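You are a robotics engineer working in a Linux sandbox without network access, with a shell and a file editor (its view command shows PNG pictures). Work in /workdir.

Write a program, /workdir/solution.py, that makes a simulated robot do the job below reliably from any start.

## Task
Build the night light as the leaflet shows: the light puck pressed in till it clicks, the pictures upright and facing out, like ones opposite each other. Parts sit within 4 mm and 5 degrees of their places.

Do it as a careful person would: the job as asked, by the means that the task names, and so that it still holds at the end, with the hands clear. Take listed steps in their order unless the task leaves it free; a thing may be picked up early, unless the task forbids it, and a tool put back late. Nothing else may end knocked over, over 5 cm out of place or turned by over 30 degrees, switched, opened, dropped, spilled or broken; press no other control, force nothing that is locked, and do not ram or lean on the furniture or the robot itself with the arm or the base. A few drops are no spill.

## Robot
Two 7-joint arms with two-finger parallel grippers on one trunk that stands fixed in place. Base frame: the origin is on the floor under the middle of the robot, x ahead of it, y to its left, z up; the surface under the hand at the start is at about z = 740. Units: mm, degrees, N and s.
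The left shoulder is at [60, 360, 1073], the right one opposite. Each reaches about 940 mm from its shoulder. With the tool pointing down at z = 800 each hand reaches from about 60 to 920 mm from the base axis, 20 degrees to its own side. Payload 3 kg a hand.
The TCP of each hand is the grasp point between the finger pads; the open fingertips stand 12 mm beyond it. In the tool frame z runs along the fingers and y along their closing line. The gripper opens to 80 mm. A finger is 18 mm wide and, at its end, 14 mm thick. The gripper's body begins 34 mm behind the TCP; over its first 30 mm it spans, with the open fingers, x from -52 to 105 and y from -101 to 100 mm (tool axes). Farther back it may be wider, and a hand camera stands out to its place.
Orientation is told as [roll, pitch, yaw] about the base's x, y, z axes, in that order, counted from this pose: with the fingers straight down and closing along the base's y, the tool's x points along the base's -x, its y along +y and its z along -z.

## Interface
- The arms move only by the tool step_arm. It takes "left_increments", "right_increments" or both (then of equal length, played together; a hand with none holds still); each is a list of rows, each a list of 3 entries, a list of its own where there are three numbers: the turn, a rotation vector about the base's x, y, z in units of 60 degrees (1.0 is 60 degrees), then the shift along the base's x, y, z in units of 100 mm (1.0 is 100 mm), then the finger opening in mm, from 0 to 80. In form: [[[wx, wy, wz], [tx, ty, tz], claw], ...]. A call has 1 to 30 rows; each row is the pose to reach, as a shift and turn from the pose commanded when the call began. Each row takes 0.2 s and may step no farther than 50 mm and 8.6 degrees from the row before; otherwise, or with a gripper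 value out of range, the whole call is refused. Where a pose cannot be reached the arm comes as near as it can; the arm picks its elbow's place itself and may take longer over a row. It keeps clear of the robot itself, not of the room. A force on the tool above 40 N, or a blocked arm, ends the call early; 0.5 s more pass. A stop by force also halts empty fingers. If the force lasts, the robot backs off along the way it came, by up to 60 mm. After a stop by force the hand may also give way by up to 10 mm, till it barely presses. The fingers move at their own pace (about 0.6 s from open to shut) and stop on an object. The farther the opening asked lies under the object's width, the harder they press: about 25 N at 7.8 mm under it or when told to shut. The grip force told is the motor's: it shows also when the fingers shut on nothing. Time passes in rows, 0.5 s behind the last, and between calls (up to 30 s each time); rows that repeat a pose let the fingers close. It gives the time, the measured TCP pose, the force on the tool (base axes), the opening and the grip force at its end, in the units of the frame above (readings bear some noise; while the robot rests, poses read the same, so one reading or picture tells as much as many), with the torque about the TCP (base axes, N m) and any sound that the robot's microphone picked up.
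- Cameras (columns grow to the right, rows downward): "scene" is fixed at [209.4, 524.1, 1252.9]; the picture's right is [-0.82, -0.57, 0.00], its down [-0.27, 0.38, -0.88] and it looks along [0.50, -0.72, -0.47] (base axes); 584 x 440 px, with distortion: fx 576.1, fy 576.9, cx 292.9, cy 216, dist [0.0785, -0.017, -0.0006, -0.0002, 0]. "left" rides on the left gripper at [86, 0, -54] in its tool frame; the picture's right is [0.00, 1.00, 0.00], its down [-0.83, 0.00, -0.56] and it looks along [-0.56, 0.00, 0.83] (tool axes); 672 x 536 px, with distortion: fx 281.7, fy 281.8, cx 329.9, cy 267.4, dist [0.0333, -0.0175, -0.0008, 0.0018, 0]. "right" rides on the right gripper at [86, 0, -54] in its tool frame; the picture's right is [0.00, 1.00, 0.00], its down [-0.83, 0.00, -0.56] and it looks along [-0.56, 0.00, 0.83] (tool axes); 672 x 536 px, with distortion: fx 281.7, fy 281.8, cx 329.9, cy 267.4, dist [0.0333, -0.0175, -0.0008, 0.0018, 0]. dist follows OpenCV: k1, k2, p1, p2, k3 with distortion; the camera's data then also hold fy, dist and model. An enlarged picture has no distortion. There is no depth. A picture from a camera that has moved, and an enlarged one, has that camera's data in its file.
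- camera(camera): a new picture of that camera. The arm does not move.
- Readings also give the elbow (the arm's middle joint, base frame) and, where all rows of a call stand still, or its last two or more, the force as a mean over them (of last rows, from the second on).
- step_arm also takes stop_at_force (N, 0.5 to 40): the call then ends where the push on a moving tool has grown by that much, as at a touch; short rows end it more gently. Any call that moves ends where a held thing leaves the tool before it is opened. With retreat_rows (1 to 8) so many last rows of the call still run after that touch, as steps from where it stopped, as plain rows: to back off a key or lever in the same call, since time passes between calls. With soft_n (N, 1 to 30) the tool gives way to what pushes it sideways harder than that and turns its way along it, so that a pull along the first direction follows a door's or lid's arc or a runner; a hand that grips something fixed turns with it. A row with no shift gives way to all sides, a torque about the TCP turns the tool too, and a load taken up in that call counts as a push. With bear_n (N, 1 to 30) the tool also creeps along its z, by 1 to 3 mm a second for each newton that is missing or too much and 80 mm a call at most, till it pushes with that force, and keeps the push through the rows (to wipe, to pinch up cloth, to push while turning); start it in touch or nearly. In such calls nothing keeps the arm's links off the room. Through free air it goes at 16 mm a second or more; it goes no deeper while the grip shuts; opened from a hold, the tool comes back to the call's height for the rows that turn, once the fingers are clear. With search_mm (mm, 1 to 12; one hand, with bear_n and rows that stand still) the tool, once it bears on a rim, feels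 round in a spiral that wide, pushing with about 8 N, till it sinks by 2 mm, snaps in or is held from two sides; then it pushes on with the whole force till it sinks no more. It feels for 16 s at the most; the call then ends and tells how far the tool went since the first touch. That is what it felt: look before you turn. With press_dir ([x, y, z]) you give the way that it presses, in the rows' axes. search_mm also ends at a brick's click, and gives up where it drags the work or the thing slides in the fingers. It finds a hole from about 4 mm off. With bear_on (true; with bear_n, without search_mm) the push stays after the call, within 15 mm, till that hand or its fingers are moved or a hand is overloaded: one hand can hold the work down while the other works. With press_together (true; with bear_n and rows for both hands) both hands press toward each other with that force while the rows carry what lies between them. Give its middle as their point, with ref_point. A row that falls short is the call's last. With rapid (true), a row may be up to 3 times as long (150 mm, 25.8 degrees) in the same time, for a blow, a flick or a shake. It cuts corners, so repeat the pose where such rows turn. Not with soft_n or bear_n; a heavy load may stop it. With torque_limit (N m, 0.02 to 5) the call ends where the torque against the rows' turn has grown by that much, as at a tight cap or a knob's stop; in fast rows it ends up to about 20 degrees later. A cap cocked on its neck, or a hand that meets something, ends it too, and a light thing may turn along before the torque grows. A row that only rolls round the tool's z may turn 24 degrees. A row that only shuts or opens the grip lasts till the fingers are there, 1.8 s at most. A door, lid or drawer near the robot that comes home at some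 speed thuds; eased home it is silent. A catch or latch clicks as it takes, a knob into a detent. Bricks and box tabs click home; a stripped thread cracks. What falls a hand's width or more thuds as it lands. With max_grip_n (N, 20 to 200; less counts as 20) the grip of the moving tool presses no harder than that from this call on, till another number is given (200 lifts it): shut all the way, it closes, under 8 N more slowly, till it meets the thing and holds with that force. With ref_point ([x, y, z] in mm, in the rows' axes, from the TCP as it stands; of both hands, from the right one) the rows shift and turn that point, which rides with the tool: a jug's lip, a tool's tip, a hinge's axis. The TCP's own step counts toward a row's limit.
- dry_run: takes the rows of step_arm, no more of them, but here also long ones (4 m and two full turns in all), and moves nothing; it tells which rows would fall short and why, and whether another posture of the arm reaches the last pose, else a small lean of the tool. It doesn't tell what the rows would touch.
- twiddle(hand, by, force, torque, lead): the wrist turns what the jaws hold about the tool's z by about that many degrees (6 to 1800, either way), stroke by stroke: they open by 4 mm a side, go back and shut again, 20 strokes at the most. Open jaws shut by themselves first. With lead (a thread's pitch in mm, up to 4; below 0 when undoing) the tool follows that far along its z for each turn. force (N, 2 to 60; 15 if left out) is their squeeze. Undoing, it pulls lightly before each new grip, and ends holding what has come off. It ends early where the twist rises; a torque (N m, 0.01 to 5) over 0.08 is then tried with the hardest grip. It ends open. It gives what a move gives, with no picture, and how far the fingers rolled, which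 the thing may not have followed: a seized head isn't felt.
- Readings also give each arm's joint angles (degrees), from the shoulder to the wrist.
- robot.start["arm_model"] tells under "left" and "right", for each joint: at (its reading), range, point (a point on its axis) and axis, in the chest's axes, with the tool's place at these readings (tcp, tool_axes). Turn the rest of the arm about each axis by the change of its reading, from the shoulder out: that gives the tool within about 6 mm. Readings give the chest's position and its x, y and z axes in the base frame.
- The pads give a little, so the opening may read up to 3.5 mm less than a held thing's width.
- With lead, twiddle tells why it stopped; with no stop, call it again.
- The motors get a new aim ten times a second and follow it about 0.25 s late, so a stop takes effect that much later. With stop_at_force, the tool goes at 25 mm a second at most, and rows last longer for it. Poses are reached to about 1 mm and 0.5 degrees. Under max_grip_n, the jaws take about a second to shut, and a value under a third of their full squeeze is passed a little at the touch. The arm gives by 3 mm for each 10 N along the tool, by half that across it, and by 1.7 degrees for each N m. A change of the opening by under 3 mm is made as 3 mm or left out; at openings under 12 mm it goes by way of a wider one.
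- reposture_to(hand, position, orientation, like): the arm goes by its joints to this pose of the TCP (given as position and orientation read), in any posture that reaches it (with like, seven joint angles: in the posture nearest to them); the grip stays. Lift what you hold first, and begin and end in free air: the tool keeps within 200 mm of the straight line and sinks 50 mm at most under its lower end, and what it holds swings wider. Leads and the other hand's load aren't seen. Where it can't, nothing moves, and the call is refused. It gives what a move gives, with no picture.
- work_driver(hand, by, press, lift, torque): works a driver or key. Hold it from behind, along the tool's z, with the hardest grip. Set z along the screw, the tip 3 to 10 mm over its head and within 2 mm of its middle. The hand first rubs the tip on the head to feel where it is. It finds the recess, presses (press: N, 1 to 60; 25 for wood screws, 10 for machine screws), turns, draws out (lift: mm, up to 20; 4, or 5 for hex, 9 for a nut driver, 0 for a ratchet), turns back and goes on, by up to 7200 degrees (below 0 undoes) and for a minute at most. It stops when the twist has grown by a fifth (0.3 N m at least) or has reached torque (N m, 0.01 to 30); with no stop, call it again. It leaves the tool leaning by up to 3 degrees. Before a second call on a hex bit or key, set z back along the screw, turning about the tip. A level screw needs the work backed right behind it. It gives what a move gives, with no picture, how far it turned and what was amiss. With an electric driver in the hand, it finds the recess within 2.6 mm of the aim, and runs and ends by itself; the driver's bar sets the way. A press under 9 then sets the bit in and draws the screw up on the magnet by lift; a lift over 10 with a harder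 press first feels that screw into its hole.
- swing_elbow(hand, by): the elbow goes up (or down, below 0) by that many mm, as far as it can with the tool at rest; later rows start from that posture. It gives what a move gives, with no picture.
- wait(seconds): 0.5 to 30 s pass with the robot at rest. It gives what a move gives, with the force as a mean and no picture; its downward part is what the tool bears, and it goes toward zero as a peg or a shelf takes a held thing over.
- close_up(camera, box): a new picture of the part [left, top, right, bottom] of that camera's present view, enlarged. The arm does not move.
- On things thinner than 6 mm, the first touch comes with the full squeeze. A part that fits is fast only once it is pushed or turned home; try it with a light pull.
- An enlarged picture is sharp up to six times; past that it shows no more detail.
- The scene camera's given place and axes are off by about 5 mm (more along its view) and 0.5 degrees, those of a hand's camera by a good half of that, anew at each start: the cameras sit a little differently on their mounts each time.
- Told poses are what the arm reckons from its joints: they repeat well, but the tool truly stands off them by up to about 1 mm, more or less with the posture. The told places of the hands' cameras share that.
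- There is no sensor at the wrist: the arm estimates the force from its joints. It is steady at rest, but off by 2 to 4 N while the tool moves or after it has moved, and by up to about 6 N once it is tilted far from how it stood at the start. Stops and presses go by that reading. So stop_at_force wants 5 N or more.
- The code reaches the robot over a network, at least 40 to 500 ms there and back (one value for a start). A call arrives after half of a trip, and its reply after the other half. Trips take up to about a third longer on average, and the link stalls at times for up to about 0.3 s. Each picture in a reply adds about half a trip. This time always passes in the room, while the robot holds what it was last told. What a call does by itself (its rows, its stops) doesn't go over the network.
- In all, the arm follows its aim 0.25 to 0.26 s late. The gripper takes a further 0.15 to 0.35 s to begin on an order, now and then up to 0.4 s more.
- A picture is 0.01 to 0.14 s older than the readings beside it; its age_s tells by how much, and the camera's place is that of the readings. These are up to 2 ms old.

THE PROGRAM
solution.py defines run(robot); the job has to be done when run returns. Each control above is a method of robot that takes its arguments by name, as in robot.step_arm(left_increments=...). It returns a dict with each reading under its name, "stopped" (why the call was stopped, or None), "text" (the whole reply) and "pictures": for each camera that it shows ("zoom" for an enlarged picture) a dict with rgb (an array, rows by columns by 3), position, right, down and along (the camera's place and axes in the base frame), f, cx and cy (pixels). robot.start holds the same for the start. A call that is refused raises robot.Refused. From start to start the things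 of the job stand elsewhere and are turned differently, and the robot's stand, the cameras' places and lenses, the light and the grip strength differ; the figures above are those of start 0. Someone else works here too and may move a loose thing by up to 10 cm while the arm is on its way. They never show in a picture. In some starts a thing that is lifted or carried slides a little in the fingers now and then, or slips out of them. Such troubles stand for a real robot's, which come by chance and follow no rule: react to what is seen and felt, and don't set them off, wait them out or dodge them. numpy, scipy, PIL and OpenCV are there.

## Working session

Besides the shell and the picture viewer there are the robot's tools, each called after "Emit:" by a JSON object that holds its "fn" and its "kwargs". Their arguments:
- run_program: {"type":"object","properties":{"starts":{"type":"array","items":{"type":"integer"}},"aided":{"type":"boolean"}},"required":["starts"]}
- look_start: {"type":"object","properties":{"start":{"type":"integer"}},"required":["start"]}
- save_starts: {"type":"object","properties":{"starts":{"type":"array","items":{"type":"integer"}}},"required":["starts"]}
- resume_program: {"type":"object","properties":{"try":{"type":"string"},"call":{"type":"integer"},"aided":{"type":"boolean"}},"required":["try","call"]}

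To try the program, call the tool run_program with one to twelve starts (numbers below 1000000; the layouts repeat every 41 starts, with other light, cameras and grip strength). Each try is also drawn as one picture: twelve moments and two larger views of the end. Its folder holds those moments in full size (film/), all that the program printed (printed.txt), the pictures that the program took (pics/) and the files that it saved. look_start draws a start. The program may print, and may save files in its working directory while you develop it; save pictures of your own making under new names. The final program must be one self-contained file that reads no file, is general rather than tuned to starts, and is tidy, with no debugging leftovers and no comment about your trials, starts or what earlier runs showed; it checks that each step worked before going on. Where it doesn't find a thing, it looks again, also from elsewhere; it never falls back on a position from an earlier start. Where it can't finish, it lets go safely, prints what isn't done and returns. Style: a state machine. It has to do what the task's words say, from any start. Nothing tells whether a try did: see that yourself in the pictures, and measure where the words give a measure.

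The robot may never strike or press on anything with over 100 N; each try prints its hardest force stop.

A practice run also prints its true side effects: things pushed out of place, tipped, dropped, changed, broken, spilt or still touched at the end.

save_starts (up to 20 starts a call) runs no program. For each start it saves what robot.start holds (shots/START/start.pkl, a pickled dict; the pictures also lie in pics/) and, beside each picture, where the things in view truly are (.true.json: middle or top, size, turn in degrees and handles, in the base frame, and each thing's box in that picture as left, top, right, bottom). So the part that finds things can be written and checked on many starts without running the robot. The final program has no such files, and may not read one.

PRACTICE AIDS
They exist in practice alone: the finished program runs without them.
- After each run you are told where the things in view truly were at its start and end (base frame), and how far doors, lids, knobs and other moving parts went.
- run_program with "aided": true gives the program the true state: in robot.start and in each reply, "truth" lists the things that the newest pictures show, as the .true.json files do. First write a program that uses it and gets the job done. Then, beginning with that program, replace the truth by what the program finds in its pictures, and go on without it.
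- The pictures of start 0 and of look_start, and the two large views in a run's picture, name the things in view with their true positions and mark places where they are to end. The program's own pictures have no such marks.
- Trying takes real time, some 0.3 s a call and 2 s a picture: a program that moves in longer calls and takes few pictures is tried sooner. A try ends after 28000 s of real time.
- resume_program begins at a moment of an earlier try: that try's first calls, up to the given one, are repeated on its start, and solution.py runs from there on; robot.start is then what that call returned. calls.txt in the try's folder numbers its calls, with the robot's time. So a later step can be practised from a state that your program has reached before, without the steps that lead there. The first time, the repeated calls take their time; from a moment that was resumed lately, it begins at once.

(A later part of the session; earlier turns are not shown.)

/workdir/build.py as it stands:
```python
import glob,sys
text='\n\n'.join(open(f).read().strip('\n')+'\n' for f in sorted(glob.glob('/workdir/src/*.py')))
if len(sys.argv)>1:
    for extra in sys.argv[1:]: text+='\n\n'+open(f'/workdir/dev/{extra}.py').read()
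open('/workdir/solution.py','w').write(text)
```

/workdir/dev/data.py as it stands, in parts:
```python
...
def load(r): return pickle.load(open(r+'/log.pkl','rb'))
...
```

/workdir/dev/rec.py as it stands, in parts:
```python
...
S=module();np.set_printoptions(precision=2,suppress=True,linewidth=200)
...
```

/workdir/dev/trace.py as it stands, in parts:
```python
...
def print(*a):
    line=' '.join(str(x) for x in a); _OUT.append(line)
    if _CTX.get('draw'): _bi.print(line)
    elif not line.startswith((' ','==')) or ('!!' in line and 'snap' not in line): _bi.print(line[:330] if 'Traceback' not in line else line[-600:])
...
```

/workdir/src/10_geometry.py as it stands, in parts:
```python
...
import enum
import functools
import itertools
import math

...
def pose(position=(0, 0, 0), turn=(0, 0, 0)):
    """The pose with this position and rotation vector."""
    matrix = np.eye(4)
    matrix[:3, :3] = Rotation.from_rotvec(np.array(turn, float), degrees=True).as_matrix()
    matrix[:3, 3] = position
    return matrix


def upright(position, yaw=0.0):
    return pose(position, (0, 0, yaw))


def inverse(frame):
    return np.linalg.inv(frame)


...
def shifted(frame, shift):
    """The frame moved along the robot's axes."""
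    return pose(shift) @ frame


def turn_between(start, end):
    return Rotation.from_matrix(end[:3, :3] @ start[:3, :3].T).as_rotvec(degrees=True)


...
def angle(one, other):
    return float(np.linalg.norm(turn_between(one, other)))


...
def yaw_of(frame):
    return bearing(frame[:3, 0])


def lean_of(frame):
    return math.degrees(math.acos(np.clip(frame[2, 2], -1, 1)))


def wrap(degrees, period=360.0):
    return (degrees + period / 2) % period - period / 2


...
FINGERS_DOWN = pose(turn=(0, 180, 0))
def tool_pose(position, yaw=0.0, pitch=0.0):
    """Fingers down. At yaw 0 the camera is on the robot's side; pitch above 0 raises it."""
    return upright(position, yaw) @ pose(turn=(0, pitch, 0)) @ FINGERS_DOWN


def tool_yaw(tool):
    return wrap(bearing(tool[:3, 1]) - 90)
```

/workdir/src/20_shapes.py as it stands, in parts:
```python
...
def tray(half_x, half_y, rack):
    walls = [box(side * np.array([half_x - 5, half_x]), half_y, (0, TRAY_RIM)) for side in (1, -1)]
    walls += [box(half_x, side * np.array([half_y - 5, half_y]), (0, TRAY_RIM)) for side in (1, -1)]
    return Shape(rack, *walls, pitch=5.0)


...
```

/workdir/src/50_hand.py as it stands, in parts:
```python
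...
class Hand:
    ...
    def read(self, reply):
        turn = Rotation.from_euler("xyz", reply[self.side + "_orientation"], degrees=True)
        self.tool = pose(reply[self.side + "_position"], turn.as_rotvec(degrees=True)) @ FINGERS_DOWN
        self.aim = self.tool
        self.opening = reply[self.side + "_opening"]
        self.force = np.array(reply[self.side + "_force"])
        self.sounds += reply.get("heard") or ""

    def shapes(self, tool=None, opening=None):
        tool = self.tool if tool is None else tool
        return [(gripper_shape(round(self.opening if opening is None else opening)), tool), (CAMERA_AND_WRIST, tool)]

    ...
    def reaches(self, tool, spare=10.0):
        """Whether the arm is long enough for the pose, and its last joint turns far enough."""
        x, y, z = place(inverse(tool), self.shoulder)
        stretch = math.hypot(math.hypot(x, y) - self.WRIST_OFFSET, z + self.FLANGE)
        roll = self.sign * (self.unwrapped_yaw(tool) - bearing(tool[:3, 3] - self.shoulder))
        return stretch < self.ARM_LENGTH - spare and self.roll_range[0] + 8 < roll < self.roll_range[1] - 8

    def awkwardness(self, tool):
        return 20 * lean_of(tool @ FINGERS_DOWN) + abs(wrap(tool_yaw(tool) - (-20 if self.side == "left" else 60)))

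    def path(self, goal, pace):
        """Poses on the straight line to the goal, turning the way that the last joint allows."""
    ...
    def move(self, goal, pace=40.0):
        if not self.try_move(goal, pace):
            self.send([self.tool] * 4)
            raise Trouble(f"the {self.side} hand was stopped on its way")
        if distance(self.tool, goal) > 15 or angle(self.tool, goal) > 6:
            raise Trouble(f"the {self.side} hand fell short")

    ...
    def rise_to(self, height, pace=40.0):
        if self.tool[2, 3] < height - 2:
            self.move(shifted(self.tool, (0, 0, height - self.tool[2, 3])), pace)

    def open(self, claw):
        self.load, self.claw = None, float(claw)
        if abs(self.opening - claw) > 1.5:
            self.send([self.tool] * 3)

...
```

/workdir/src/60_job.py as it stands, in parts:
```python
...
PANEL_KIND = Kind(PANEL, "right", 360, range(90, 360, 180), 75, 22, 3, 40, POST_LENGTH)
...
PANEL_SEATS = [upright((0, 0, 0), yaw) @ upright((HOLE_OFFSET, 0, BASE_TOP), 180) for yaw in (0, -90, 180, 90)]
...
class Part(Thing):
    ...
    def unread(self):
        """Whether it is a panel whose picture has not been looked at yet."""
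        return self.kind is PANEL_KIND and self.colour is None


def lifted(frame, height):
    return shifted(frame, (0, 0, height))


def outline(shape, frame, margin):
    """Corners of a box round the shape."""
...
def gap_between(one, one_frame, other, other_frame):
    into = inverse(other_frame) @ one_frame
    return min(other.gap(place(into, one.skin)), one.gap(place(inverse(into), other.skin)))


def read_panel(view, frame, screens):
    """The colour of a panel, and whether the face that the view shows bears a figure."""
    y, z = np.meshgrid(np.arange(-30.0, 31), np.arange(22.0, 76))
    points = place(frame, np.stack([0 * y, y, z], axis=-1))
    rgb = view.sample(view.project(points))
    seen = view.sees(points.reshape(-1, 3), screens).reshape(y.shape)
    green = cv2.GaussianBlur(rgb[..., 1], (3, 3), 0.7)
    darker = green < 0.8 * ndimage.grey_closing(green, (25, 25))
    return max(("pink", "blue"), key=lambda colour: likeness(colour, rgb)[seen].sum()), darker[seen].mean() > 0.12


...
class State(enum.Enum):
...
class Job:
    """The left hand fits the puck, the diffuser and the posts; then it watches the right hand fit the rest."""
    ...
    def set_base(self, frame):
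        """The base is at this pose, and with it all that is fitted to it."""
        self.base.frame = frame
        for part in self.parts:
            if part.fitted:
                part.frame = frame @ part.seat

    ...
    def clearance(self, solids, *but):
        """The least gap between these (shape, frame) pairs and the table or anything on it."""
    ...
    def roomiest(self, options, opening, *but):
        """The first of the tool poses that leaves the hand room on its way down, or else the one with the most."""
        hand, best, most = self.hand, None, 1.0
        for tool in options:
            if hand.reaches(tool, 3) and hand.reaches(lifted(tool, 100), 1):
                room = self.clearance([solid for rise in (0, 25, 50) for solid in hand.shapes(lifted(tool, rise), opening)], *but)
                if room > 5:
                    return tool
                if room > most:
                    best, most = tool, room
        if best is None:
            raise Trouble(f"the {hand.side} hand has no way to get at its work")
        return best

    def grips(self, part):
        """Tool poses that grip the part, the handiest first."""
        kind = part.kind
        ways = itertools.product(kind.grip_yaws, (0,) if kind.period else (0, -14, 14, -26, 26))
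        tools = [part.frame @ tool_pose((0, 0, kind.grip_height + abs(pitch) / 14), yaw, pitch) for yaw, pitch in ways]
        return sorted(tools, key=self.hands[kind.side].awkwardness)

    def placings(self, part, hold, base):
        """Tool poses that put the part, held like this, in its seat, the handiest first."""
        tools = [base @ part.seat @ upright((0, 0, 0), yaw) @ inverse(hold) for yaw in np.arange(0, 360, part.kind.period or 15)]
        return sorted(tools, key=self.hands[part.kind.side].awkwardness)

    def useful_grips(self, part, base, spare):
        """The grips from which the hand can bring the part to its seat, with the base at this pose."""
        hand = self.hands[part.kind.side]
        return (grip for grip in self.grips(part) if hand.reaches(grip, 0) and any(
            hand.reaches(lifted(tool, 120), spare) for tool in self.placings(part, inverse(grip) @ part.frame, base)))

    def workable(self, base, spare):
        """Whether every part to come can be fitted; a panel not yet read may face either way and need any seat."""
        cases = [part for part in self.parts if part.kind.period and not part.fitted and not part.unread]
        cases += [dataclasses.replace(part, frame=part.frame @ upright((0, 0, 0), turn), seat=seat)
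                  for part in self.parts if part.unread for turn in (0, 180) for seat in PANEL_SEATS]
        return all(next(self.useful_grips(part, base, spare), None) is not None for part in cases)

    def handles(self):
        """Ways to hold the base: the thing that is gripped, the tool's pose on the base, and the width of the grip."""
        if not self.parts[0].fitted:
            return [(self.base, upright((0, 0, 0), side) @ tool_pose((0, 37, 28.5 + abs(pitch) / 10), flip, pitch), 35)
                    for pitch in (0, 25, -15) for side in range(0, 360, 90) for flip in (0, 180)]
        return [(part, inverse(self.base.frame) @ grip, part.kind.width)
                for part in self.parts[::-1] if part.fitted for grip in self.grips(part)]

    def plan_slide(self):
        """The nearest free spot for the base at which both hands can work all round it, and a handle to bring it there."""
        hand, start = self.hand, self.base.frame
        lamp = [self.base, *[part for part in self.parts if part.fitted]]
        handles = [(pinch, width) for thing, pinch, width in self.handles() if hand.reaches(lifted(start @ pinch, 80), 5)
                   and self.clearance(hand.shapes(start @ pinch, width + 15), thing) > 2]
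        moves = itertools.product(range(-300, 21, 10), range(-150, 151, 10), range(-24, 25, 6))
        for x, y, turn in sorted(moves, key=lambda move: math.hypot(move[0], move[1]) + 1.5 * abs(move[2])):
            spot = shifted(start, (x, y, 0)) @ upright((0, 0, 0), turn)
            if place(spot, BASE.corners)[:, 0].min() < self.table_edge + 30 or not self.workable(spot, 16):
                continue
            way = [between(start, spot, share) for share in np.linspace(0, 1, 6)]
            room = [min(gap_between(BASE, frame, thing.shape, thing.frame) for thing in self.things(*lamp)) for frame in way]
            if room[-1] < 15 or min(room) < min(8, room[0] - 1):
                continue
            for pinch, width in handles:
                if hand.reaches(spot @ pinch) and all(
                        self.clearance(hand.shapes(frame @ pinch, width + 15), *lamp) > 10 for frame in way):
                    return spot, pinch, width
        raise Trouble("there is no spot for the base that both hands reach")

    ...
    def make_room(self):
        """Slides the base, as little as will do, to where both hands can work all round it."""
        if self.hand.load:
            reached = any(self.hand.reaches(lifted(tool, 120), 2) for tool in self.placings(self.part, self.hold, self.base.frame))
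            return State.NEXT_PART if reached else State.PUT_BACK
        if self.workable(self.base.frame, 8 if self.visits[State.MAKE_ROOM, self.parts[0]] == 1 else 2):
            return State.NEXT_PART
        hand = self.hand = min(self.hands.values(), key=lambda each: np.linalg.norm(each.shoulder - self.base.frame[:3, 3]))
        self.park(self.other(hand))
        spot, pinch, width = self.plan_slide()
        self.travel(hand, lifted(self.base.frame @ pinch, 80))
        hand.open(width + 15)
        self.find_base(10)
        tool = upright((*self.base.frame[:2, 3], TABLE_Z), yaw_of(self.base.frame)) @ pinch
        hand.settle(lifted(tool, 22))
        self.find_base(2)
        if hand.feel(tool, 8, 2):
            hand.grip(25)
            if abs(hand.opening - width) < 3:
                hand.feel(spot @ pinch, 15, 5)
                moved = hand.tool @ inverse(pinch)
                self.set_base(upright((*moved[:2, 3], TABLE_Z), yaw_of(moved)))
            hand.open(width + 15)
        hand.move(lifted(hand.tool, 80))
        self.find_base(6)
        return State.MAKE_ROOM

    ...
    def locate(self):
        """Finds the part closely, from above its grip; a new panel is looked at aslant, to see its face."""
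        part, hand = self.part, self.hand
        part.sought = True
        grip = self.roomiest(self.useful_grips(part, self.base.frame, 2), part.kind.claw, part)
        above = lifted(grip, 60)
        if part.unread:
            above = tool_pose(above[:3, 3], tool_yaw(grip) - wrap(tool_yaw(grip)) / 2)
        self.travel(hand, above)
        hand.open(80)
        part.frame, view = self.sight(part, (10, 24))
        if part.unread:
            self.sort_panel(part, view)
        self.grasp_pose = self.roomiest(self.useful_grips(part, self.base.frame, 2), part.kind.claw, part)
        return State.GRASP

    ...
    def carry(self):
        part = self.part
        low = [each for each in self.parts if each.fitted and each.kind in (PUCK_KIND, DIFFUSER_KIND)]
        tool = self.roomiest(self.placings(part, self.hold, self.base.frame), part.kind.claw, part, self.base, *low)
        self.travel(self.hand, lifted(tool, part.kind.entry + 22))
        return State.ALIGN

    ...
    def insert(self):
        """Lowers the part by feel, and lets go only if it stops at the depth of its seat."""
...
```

```bash
cd /workdir; cat > dev/plan_test.py <<'E'
"""plan_test.py N: planning on the true layouts of the saved starts, jittered."""
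import sys,json,pickle,glob,time,types,numpy as np
sys.path.insert(0,'/workdir/dev')
from rec import S
rng=np.random.default_rng(int(sys.argv[2]) if len(sys.argv)>2 else 0)
def layout(n):
    th={}
    for f in glob.glob(f'/workdir/shots/{n}/pics/*.true.json'):
        for x in json.load(open(f))['things']: th.setdefault(x['name'],x)
    return th
def job_for(n,jit):
    st=pickle.load(open(f'/workdir/shots/{n}/start.pkl','rb')); th=layout(n)
    job=S.Job(types.SimpleNamespace(start=st,Refused=Exception)); job.table_edge=400
    J=lambda: S.upright((*rng.uniform(-jit,jit,2),0),rng.uniform(-jit,jit)/2)
    U=lambda x,z,dy=0: S.upright((*x['centre'][:2],z),x['yaw']+dy)
    tb,tg=U(th['beige lamp tray'],740,90),U(th['green lamp tray'],740,90)
    job.trays[0].frame,job.trays[1].frame=tb@J(),tg@J()
    b=U(th['lamp base'],740)@J()
    job.set_base(S.upright(b[:3,3],S.wrap(S.yaw_of(b),90) if not jit else rng.uniform(-45,45)))
    for p in job.parts:
        old=tb if p.tray is job.trays[0] else tg
        if p.slot is not None: p.frame=p.tray.frame@p.slot
        else:
            x=th.get({'puck':'light puck','diffuser':'yellow diffuser','roof':'lamp roof'}[p.name])
            if x is None: return None
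            p.frame=p.tray.frame@S.inverse(old)@U(x,744)
    if min(S.gap_between(S.BASE,job.base.frame,t.shape,t.frame) for t in job.trays)<5: return None
    return job
if __name__=='__main__':
  bad=0;tot=0
  for rep in range(int(sys.argv[1])):
    for n in range(20):
        job=job_for(n,20 if rep else 0)
        if job is None: continue
        t=time.process_time(); msg=''; tot+=1
        try:
            if not job.workable(job.base.frame,8):
                job.hand=min(job.hands.values(),key=lambda each: np.linalg.norm(each.shoulder-job.base.frame[:3,3]))
                spot,pinch,w=job.plan_slide(); msg=f'slide {(spot-job.base.frame)[:2,3]} {S.angle(spot,job.base.frame):.0f}'; job.set_base(spot)
            dt=time.process_time()-t
            for p in job.parts:
                job.hand=job.hands[p.kind.side]
                if p.kind is S.PANEL_KIND and rng.random()<.5: p.frame=p.frame@S.HALF_TURN
                g=job.roomiest(job.useful_grips(p,job.base.frame,2),p.kind.claw,p)
                low=[e for e in job.parts if e.fitted and e.kind in (S.PUCK_KIND,S.DIFFUSER_KIND)]
                job.roomiest(job.placings(p,S.inverse(g)@p.frame,job.base.frame),p.kind.claw,p,job.base,*low)
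                p.fitted=True; job.set_base(job.base.frame)
            if not rep or dt>8: print(n,'ok',msg,f'{dt:.1f}s')
        except S.Trouble as e:
            bad+=1; print(rep,n,'FAIL',e,'base',job.base.frame[:2,3],round(S.yaw_of(job.base.frame)),[ (t.frame[:2,3].round().tolist(),round(S.yaw_of(t.frame))) for t in job.trays],[p.name for p in job.parts if not p.fitted][:1],f'{time.process_time()-t:.0f}s')
  print(bad,'of',tot)
E
timeout 550 python3 dev/plan_test.py 4 2>&1 | cut -c1-220 | tail -50
```

```text
0 ok slide [-20.   0.] 0 0.3s
1 ok slide [-50.  30.] 0 1.0s
2 ok slide [0. 0.] 24 0.5s
3 ok slide [10.  0.] 24 0.9s
4 ok slide [-60.  10.] 18 2.6s
5 ok  0.0s
Traceback (most recent call last):
  File "/workdir/dev/plan_test.py", line 33, in <module>
    job=job_for(n,20 if rep else 0)
  File "/workdir/dev/plan_test.py", line 16, in job_for
    tb,tg=U(th['beige lamp tray'],740,90),U(th['green lamp tray'],740,90)
            ~~^^^^^^^^^^^^^^^^^^^
KeyError: 'beige lamp tray'
```

```bash
cd /workdir; python3 - <<'E'
p='dev/plan_test.py'; s=open(p).read()
s=s.replace("""    return th
""","""    for d in sorted(glob.glob(f'/workdir/runs/01*_start{n}/log.pkl'))[-1:]:
        for _,_,r in pickle.load(open(d,'rb'))[1][:6]:
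            for x in r.get('truth') or []: th.setdefault(x['name'],x)
    return th
""").replace("def layout(n):","import functools\n@functools.lru_cache(None)\ndef layout(n):")
open(p,'w').write(s)
E
timeout 570 python3 dev/plan_test.py 4 2>&1 | cut -c1-220 | tail -50
```

```text
0 ok slide [-20.   0.] 0 0.3s
1 ok slide [-50.  30.] 0 1.2s
2 ok slide [0. 0.] 24 0.6s
3 ok slide [10.  0.] 24 1.0s
4 ok slide [-60.  10.] 18 2.6s
5 ok  0.0s
6 ok slide [-10.   0.] 6 0.3s
7 ok slide [-60.   0.] 6 1.8s
8 ok slide [-70.  50.] 0 2.4s
9 ok slide [-90.   0.] 0 2.9s
10 ok slide [-190.   30.] 0 12.5s
11 ok slide [-50.  20.] 0 0.9s
12 ok slide [-80.  40.] 6 2.7s
13 ok slide [-80.  50.] 18 3.8s
14 ok  0.0s
15 ok slide [-50.  10.] 6 1.2s
16 ok slide [-10.  10.] 0 0.2s
17 ok  0.0s
18 ok slide [-90.  20.] 0 3.0s
19 ok slide [-100.   40.] 0 3.4s
1 9 FAIL the left hand has no way to get at its work base [623.76 -95.46] 23 [([738.0, 108.0], 9), ([770.0, -346.0], 13)] ['post'] 4s
10 ok slide [-180.   20.] 0 8.8s
10 ok slide [-190.   30.] 0 12.3s
10 ok slide [-170.   50.] 0 11.5s
1 of 77
```

```bash
cd /workdir; cat > /tmp/t.py <<'E'
import sys; sys.path.insert(0,'/workdir/dev'); sys.argv=sys.argv[:1]
from plan_test import *
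for n in range(20):
    th=layout(n); print(n,[(th[k]['centre'][:2],th[k]['yaw']+(90 if 'tray' in k else 0)) for k in('beige lamp tray','green lamp tray','lamp base')])
job=job_for(9,0)
job.trays[0].frame=S.upright((738,108,740),9); job.trays[1].frame=S.upright((770,-346,740),13); job.set_base(S.upright((623.76,-95.46,740),23))
for p in job.parts:
    if p.slot is not None: p.frame=p.tray.frame@p.slot
for p in job.parts[:2]: p.fitted=True
job.set_base(job.base.frame)
job.hand=h=job.left
for p in job.parts[2:6]:
    for g in job.grips(p):
        print(p.frame[:2,3],round(S.tool_yaw(g)),h.reaches(g,0),h.reaches(g,3),h.reaches(S.lifted(g,100),1),round(job.clearance([s for r in (0,25,50) for s in h.shapes(S.lifted(g,r),30)],p),1))
    p.fitted=True; job.set_base(job.base.frame)
E
python3 /tmp/t.py
```

```text
0 [([630.0, 190.0], -9.0), ([640.0, -301.0], -16.0), ([661.0, -70.0], -162.0)]
1 [([722.0, 230.0], -3.0), ([749.0, -264.0], -7.0), ([741.0, -25.0], -140.0)]
2 [([639.0, 228.0], 4.0), ([631.0, -215.0], 0.0), ([621.0, 22.0], 173.0)]
3 [([633.0, 277.0], 3.0), ([651.0, -179.0], -1.0), ([683.0, 28.0], -102.0)]
4 [([729.0, 235.0], -3.0), ([718.0, -248.0], -18.0), ([755.0, -13.0], -25.0)]
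5 [([662.0, 233.0], -9.0), ([697.0, -249.0], -3.0), ([687.0, 0.0], -95.0)]
6 [([631.0, 280.0], 0.0), ([644.0, -163.0], 5.0), ([669.0, 76.0], -78.0)]
7 [([681.0, 180.0], 0.0), ([682.0, -292.0], -24.0), ([736.0, -30.0], 47.0)]
8 [([740.0, 181.0], 1.0), ([741.0, -282.0], 2.0), ([758.0, -59.0], -15.0)]
9 [([720.0, 121.0], 2.0), ([756.0, -345.0], 14.0), ([730.0, -82.0], -144.0)]
10 [([707.0, 137.0], -4.0), ([739.0, -325.0], 4.0), ([841.0, -80.0], -70.0)]
11 [([731.0, 180.0], 0.0), ([722.0, -291.0], -12.0), ([730.0, -28.0], -164.0)]
12 [([624.0, 74.0], 7.0), ([635.0, -397.0], 1.0), ([680.0, -168.0], 160.0)]
13 [([631.0, 130.0], 0.0), ([622.0, -350.0], -16.0), ([724.0, -115.0], 171.0)]
14 [([618.0, 186.0], -6.0), ([645.0, -290.0], 2.0), ([646.0, -35.0], 127.0)]
15 [([631.0, 180.0], 0.0), ([617.0, -273.0], -17.0), ([726.0, -31.0], 142.0)]
16 [([681.0, 180.0], 0.0), ([687.0, -316.0], -3.0), ([683.0, -32.0], -146.0)]
17 [([631.0, 230.0], 0.0), ([650.0, -242.0], 12.0), ([628.0, 9.0], -135.0)]
18 [([608.0, 94.0], -13.0), ([659.0, -400.0], 12.0), ([702.0, -125.0], -88.0)]
19 [([630.0, 71.0], 7.0), ([628.0, -401.0], -6.0), ([706.0, -153.0], -85.0)]
[802.65  51.42] 9 True False False 3.9
[802.65  51.42] -81 True False False 26.0
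[802.65  51.42] 99 False False False 26.0
[802.65  51.42] -171 True False False 3.9
[795.76  94.87] 9 True True True 3.9
[795.76  94.87] -81 True True True 26.0
[795.76  94.87] 99 False False False 26.0
[795.76  94.87] -171 True True True 3.9
[788.88 138.33] 9 True True True 3.9
[788.88 138.33] -81 True True True 26.0
[788.88 138.33] 99 False False False 26.0
[788.88 138.33] -171 True True True 3.9
[782.   181.79] 9 True True True 30.0
[782.   181.79] -81 True True True 30.0
[782.   181.79] 99 False False False 30.0
[782.   181.79] -171 True True True 30.0
```

```bash
cd /workdir; python3 - <<'E'
p='src/60_job.py'; s=open(p).read()
def rep(a,b,cnt=1):
    global s
    assert s.count(a)==cnt,(a,s.count(a))
    s=s.replace(a,b)
a=s.index('    def grips(self, part):'); b=s.index('    def handles(self):')
s=s[:a]+'''    def grips(self, part, hand):
        """Tool poses within the hand's reach that grip the part, the handiest first."""
        kind = part.kind
        tools = [part.frame @ tool_pose((0, 0, kind.grip_height + abs(pitch) / 14), yaw, pitch)
                 for pitch in (0, -14, 14, -26, 26) for yaw in kind.grip_yaws]
        return sorted(filter(hand.works_at, tools), key=hand.awkwardness)

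    def placings(self, part, hold):
        """Tool poses within reach that put the part, held like this, in its seat, the handiest first."""
        tools = [self.base.frame @ tool for tool in part.seatings(hold)]
        return sorted(filter(self.hand.works_at, tools), key=self.hand.awkwardness)

    def choose_grip(self, part):
        grips = (grip for grip in self.grips(part, self.hand) if self.placings(part, inverse(grip) @ part.frame))
        return self.roomiest(grips, part.kind.claw, part)

    def demands(self):
        """For each square part to come: a hand, and tool poses on the base of which it has to reach one.

        The part is to be gripped as straight as it can be. A panel not yet read may face either way and need any seat.
        """
        cases = [part for part in self.parts if part.kind.period and not part.fitted and not part.unread]
        cases += [dataclasses.replace(part, frame=part.frame @ upright((0, 0, 0), turn), seat=seat)
                  for part in self.parts if part.unread for turn in (0, 180) for seat in PANEL_SEATS]
        found = []
        for part in cases:
            hand = self.hands[part.kind.side]
            grips = self.grips(part, hand)
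            found.append((hand, [tool for grip in grips if slant_of(grip) < slant_of(grips[0]) + 1
                                 for tool in part.seatings(inverse(grip) @ part.frame)]))
        return found

'''+s[b:]
rep('''        """The first of the tool poses that leaves the hand room on its way down, or else the one with the most."""
        hand, best, most = self.hand, None, 1.0
        for tool in options:
            if hand.reaches(tool, 3) and hand.reaches(lifted(tool, 100), 1):
                room = self.clearance([solid for rise in (0, 25, 50) for solid in hand.shapes(lifted(tool, rise), opening)], *but)
                if room > 5:
                    return tool
                if room > most:
                    best, most = tool, room
''','''        """The first of the tool poses that leaves the hand room on its way down, or else the one with the most."""
        hand, best, most = self.hand, None, 1.0
        for tool in options:
            room = self.clearance([solid for rise in (0, 25, 50) for solid in hand.shapes(lifted(tool, rise), opening)], *but)
            if room > 5:
                return tool
            if room > most:
                best, most = tool, room
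''')
rep("for grip in self.grips(part)]","for grip in self.grips(part, self.hand)]")
rep("    def plan_slide(self):","    def plan_slide(self, demands):")
rep("not self.workable(spot, 16):","not workable(demands, spot, 16):")
rep('''            reached = any(self.hand.reaches(lifted(tool, 120), 2) for tool in self.placings(self.part, self.hold, self.base.frame))
            return State.NEXT_PART if reached else State.PUT_BACK
        if self.workable(self.base.frame, 8 if''','''            return State.NEXT_PART if self.placings(self.part, self.hold) else State.PUT_BACK
        demands = self.demands()
        if workable(demands, self.base.frame, 8 if''')
rep("self.plan_slide()","self.plan_slide(demands)")
rep("self.roomiest(self.useful_grips(part, self.base.frame, 2), part.kind.claw, part)","self.choose_grip(part)",2)
rep("self.placings(part, self.hold, self.base.frame)","self.placings(part, self.hold)")
rep('''        return self.kind is PANEL_KIND and self.colour is None
''','''        return self.kind is PANEL_KIND and self.colour is None

    def seatings(self, hold):
        """The tool poses, in the frame of the base, that put the part in its seat if it is held like this."""
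        return [self.seat @ upright((0, 0, 0), yaw) @ inverse(hold) for yaw in np.arange(0, 360, self.kind.period or 15)]
''')
rep('''def read_panel(''','''def workable(demands, base, spare):
    return all(any(hand.works_at(base @ tool, spare) for tool in tools) for hand, tools in demands)


def read_panel(''')
rep('''def lifted(frame, height):
    return shifted(frame, (0, 0, height))


''','')
open(p,'w').write(s)
p='src/10_geometry.py'; s=open(p).read()
rep('''def turn_between(''','''def lifted(frame, height):
    return shifted(frame, (0, 0, height))


def turn_between(''')
rep('''def lean_of(frame):
    return math.degrees(math.acos(np.clip(frame[2, 2], -1, 1)))


''','')
rep('''    return pose(shift) @ frame
''','''    moved = frame.copy()
    moved[:3, 3] += shift
    return moved
''')
s+='''

def slant_of(tool):
    return math.degrees(math.acos(np.clip(-tool[2, 2], -1, 1)))
'''
open(p,'w').write(s)
p='src/50_hand.py'; s=open(p).read()
rep("lean_of(tool @ FINGERS_DOWN)","slant_of(tool)")
rep('''    def awkwardness(''','''    def works_at(self, tool, spare=2.0):
        """Whether the hand reaches the pose, and can come down to it from above."""
        return self.reaches(tool, spare) and self.reaches(lifted(tool, 120), spare)

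    def awkwardness(''')
rep("self.move(shifted(self.tool, (0, 0, height - self.tool[2, 3])), pace)","self.move(lifted(self.tool, height - self.tool[2, 3]), pace)")
open(p,'w').write(s)
p='dev/plan_test.py'; s=open(p).read()
rep("if not job.workable(job.base.frame,8):","dem=job.demands()\n            if not S.workable(dem,job.base.frame,8):")
rep("job.plan_slide()","job.plan_slide(dem)")
rep("g=job.roomiest(job.useful_grips(p,job.base.frame,2),p.kind.claw,p)","g=job.choose_grip(p)\n                if S.slant_of(g)>1: msg+=f' {p.name}:{S.slant_of(g):.0f}'")
rep("job.placings(p,S.inverse(g)@p.frame,job.base.frame)","job.placings(p,S.inverse(g)@p.frame)")
rep("if not rep or dt>8","if not rep or dt>8 or 'post' in msg or 'panel' in msg or 'roof' in msg")
rep("    b=U(th['lamp base'],740)@J()\n","    b=U(th['lamp base'],740)@J()\n")
open(p,'w').write(s)
E
grep -n lean_of src/*.py dev/trace.py; timeout 570 python3 dev/plan_test.py 8 2>&1 | cut -c1-220 | tail -50
```

```text
0 ok slide [-20.   0.] 0 puck:26 diffuser:26 0.3s
1 ok slide [-50.  30.] 0 0.4s
2 ok slide [0. 0.] 24 0.3s
3 ok slide [10.  0.] 24 diffuser:26 0.4s
4 ok slide [-60.  10.] 18 0.7s
5 ok  0.1s
6 ok slide [-10.   0.] 6 0.2s
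7 ok slide [-60.   0.] 6 diffuser:14 0.7s
8 ok slide [-70.  50.] 0 diffuser:14 0.8s
9 ok slide [-90.   0.] 0 0.9s
10 ok slide [-190.   30.] 0 3.1s
11 ok slide [-50.  20.] 0 0.4s
12 ok slide [-80.  40.] 6 diffuser:26 0.9s
13 ok slide [-80.  50.] 18 puck:26 1.1s
14 ok  0.1s
15 ok slide [-50.  10.] 6 0.5s
16 ok slide [-10.  10.] 0 puck:26 0.3s
17 ok  0.1s
18 ok slide [-90.  20.] 0 0.9s
19 ok slide [-100.   40.] 0 1.0s
9 ok slide [-40.  10.] 0 post:14 0.3s
2 2 FAIL there is no spot for the base that both hands reach base [626.11  22.45] -13 [([625.0, 210.0], 5), ([618.0, -203.0], -10)] ['puck'] 9s
1 of 155
```

```bash
cd /workdir; python3 - <<'E'
p='src/60_job.py'; s=open(p).read()
def rep(a,b,cnt=1):
    global s
    assert s.count(a)==cnt,(a,s.count(a))
    s=s.replace(a,b)
rep('''        moves = itertools.product(range(-300, 21, 10), range(-150, 151, 10), range(-24, 25, 6))
        for x, y, turn in sorted(moves, key=lambda move: math.hypot(move[0], move[1]) + 1.5 * abs(move[2])):
''','''        moves = sorted(itertools.product(range(-300, 21, 10), range(-150, 151, 10), range(-24, 25, 6)),
                       key=lambda move: math.hypot(move[0], move[1]) + 1.5 * abs(move[2]))
        for margin, (x, y, turn) in itertools.product((16, 6), moves):
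''')
rep("workable(demands, spot, 16)","workable(demands, spot, margin)")
rep("if room[-1] < 15 or min(room) < min(8, room[0] - 1):","if room[-1] < margin or min(room) < min(margin / 2, room[0] - 1):")
open(p,'w').write(s)
E
timeout 570 python3 dev/plan_test.py 12 2>&1 | cut -c1-220 | tail -n +21; python3 build.py trace
```

```text
9 ok slide [-40.  10.] 0 post:14 0.3s
2 ok slide [-40.   0.] 24 8.2s
18 ok slide [-110.  -40.] 6 8.3s
0 of 231
```

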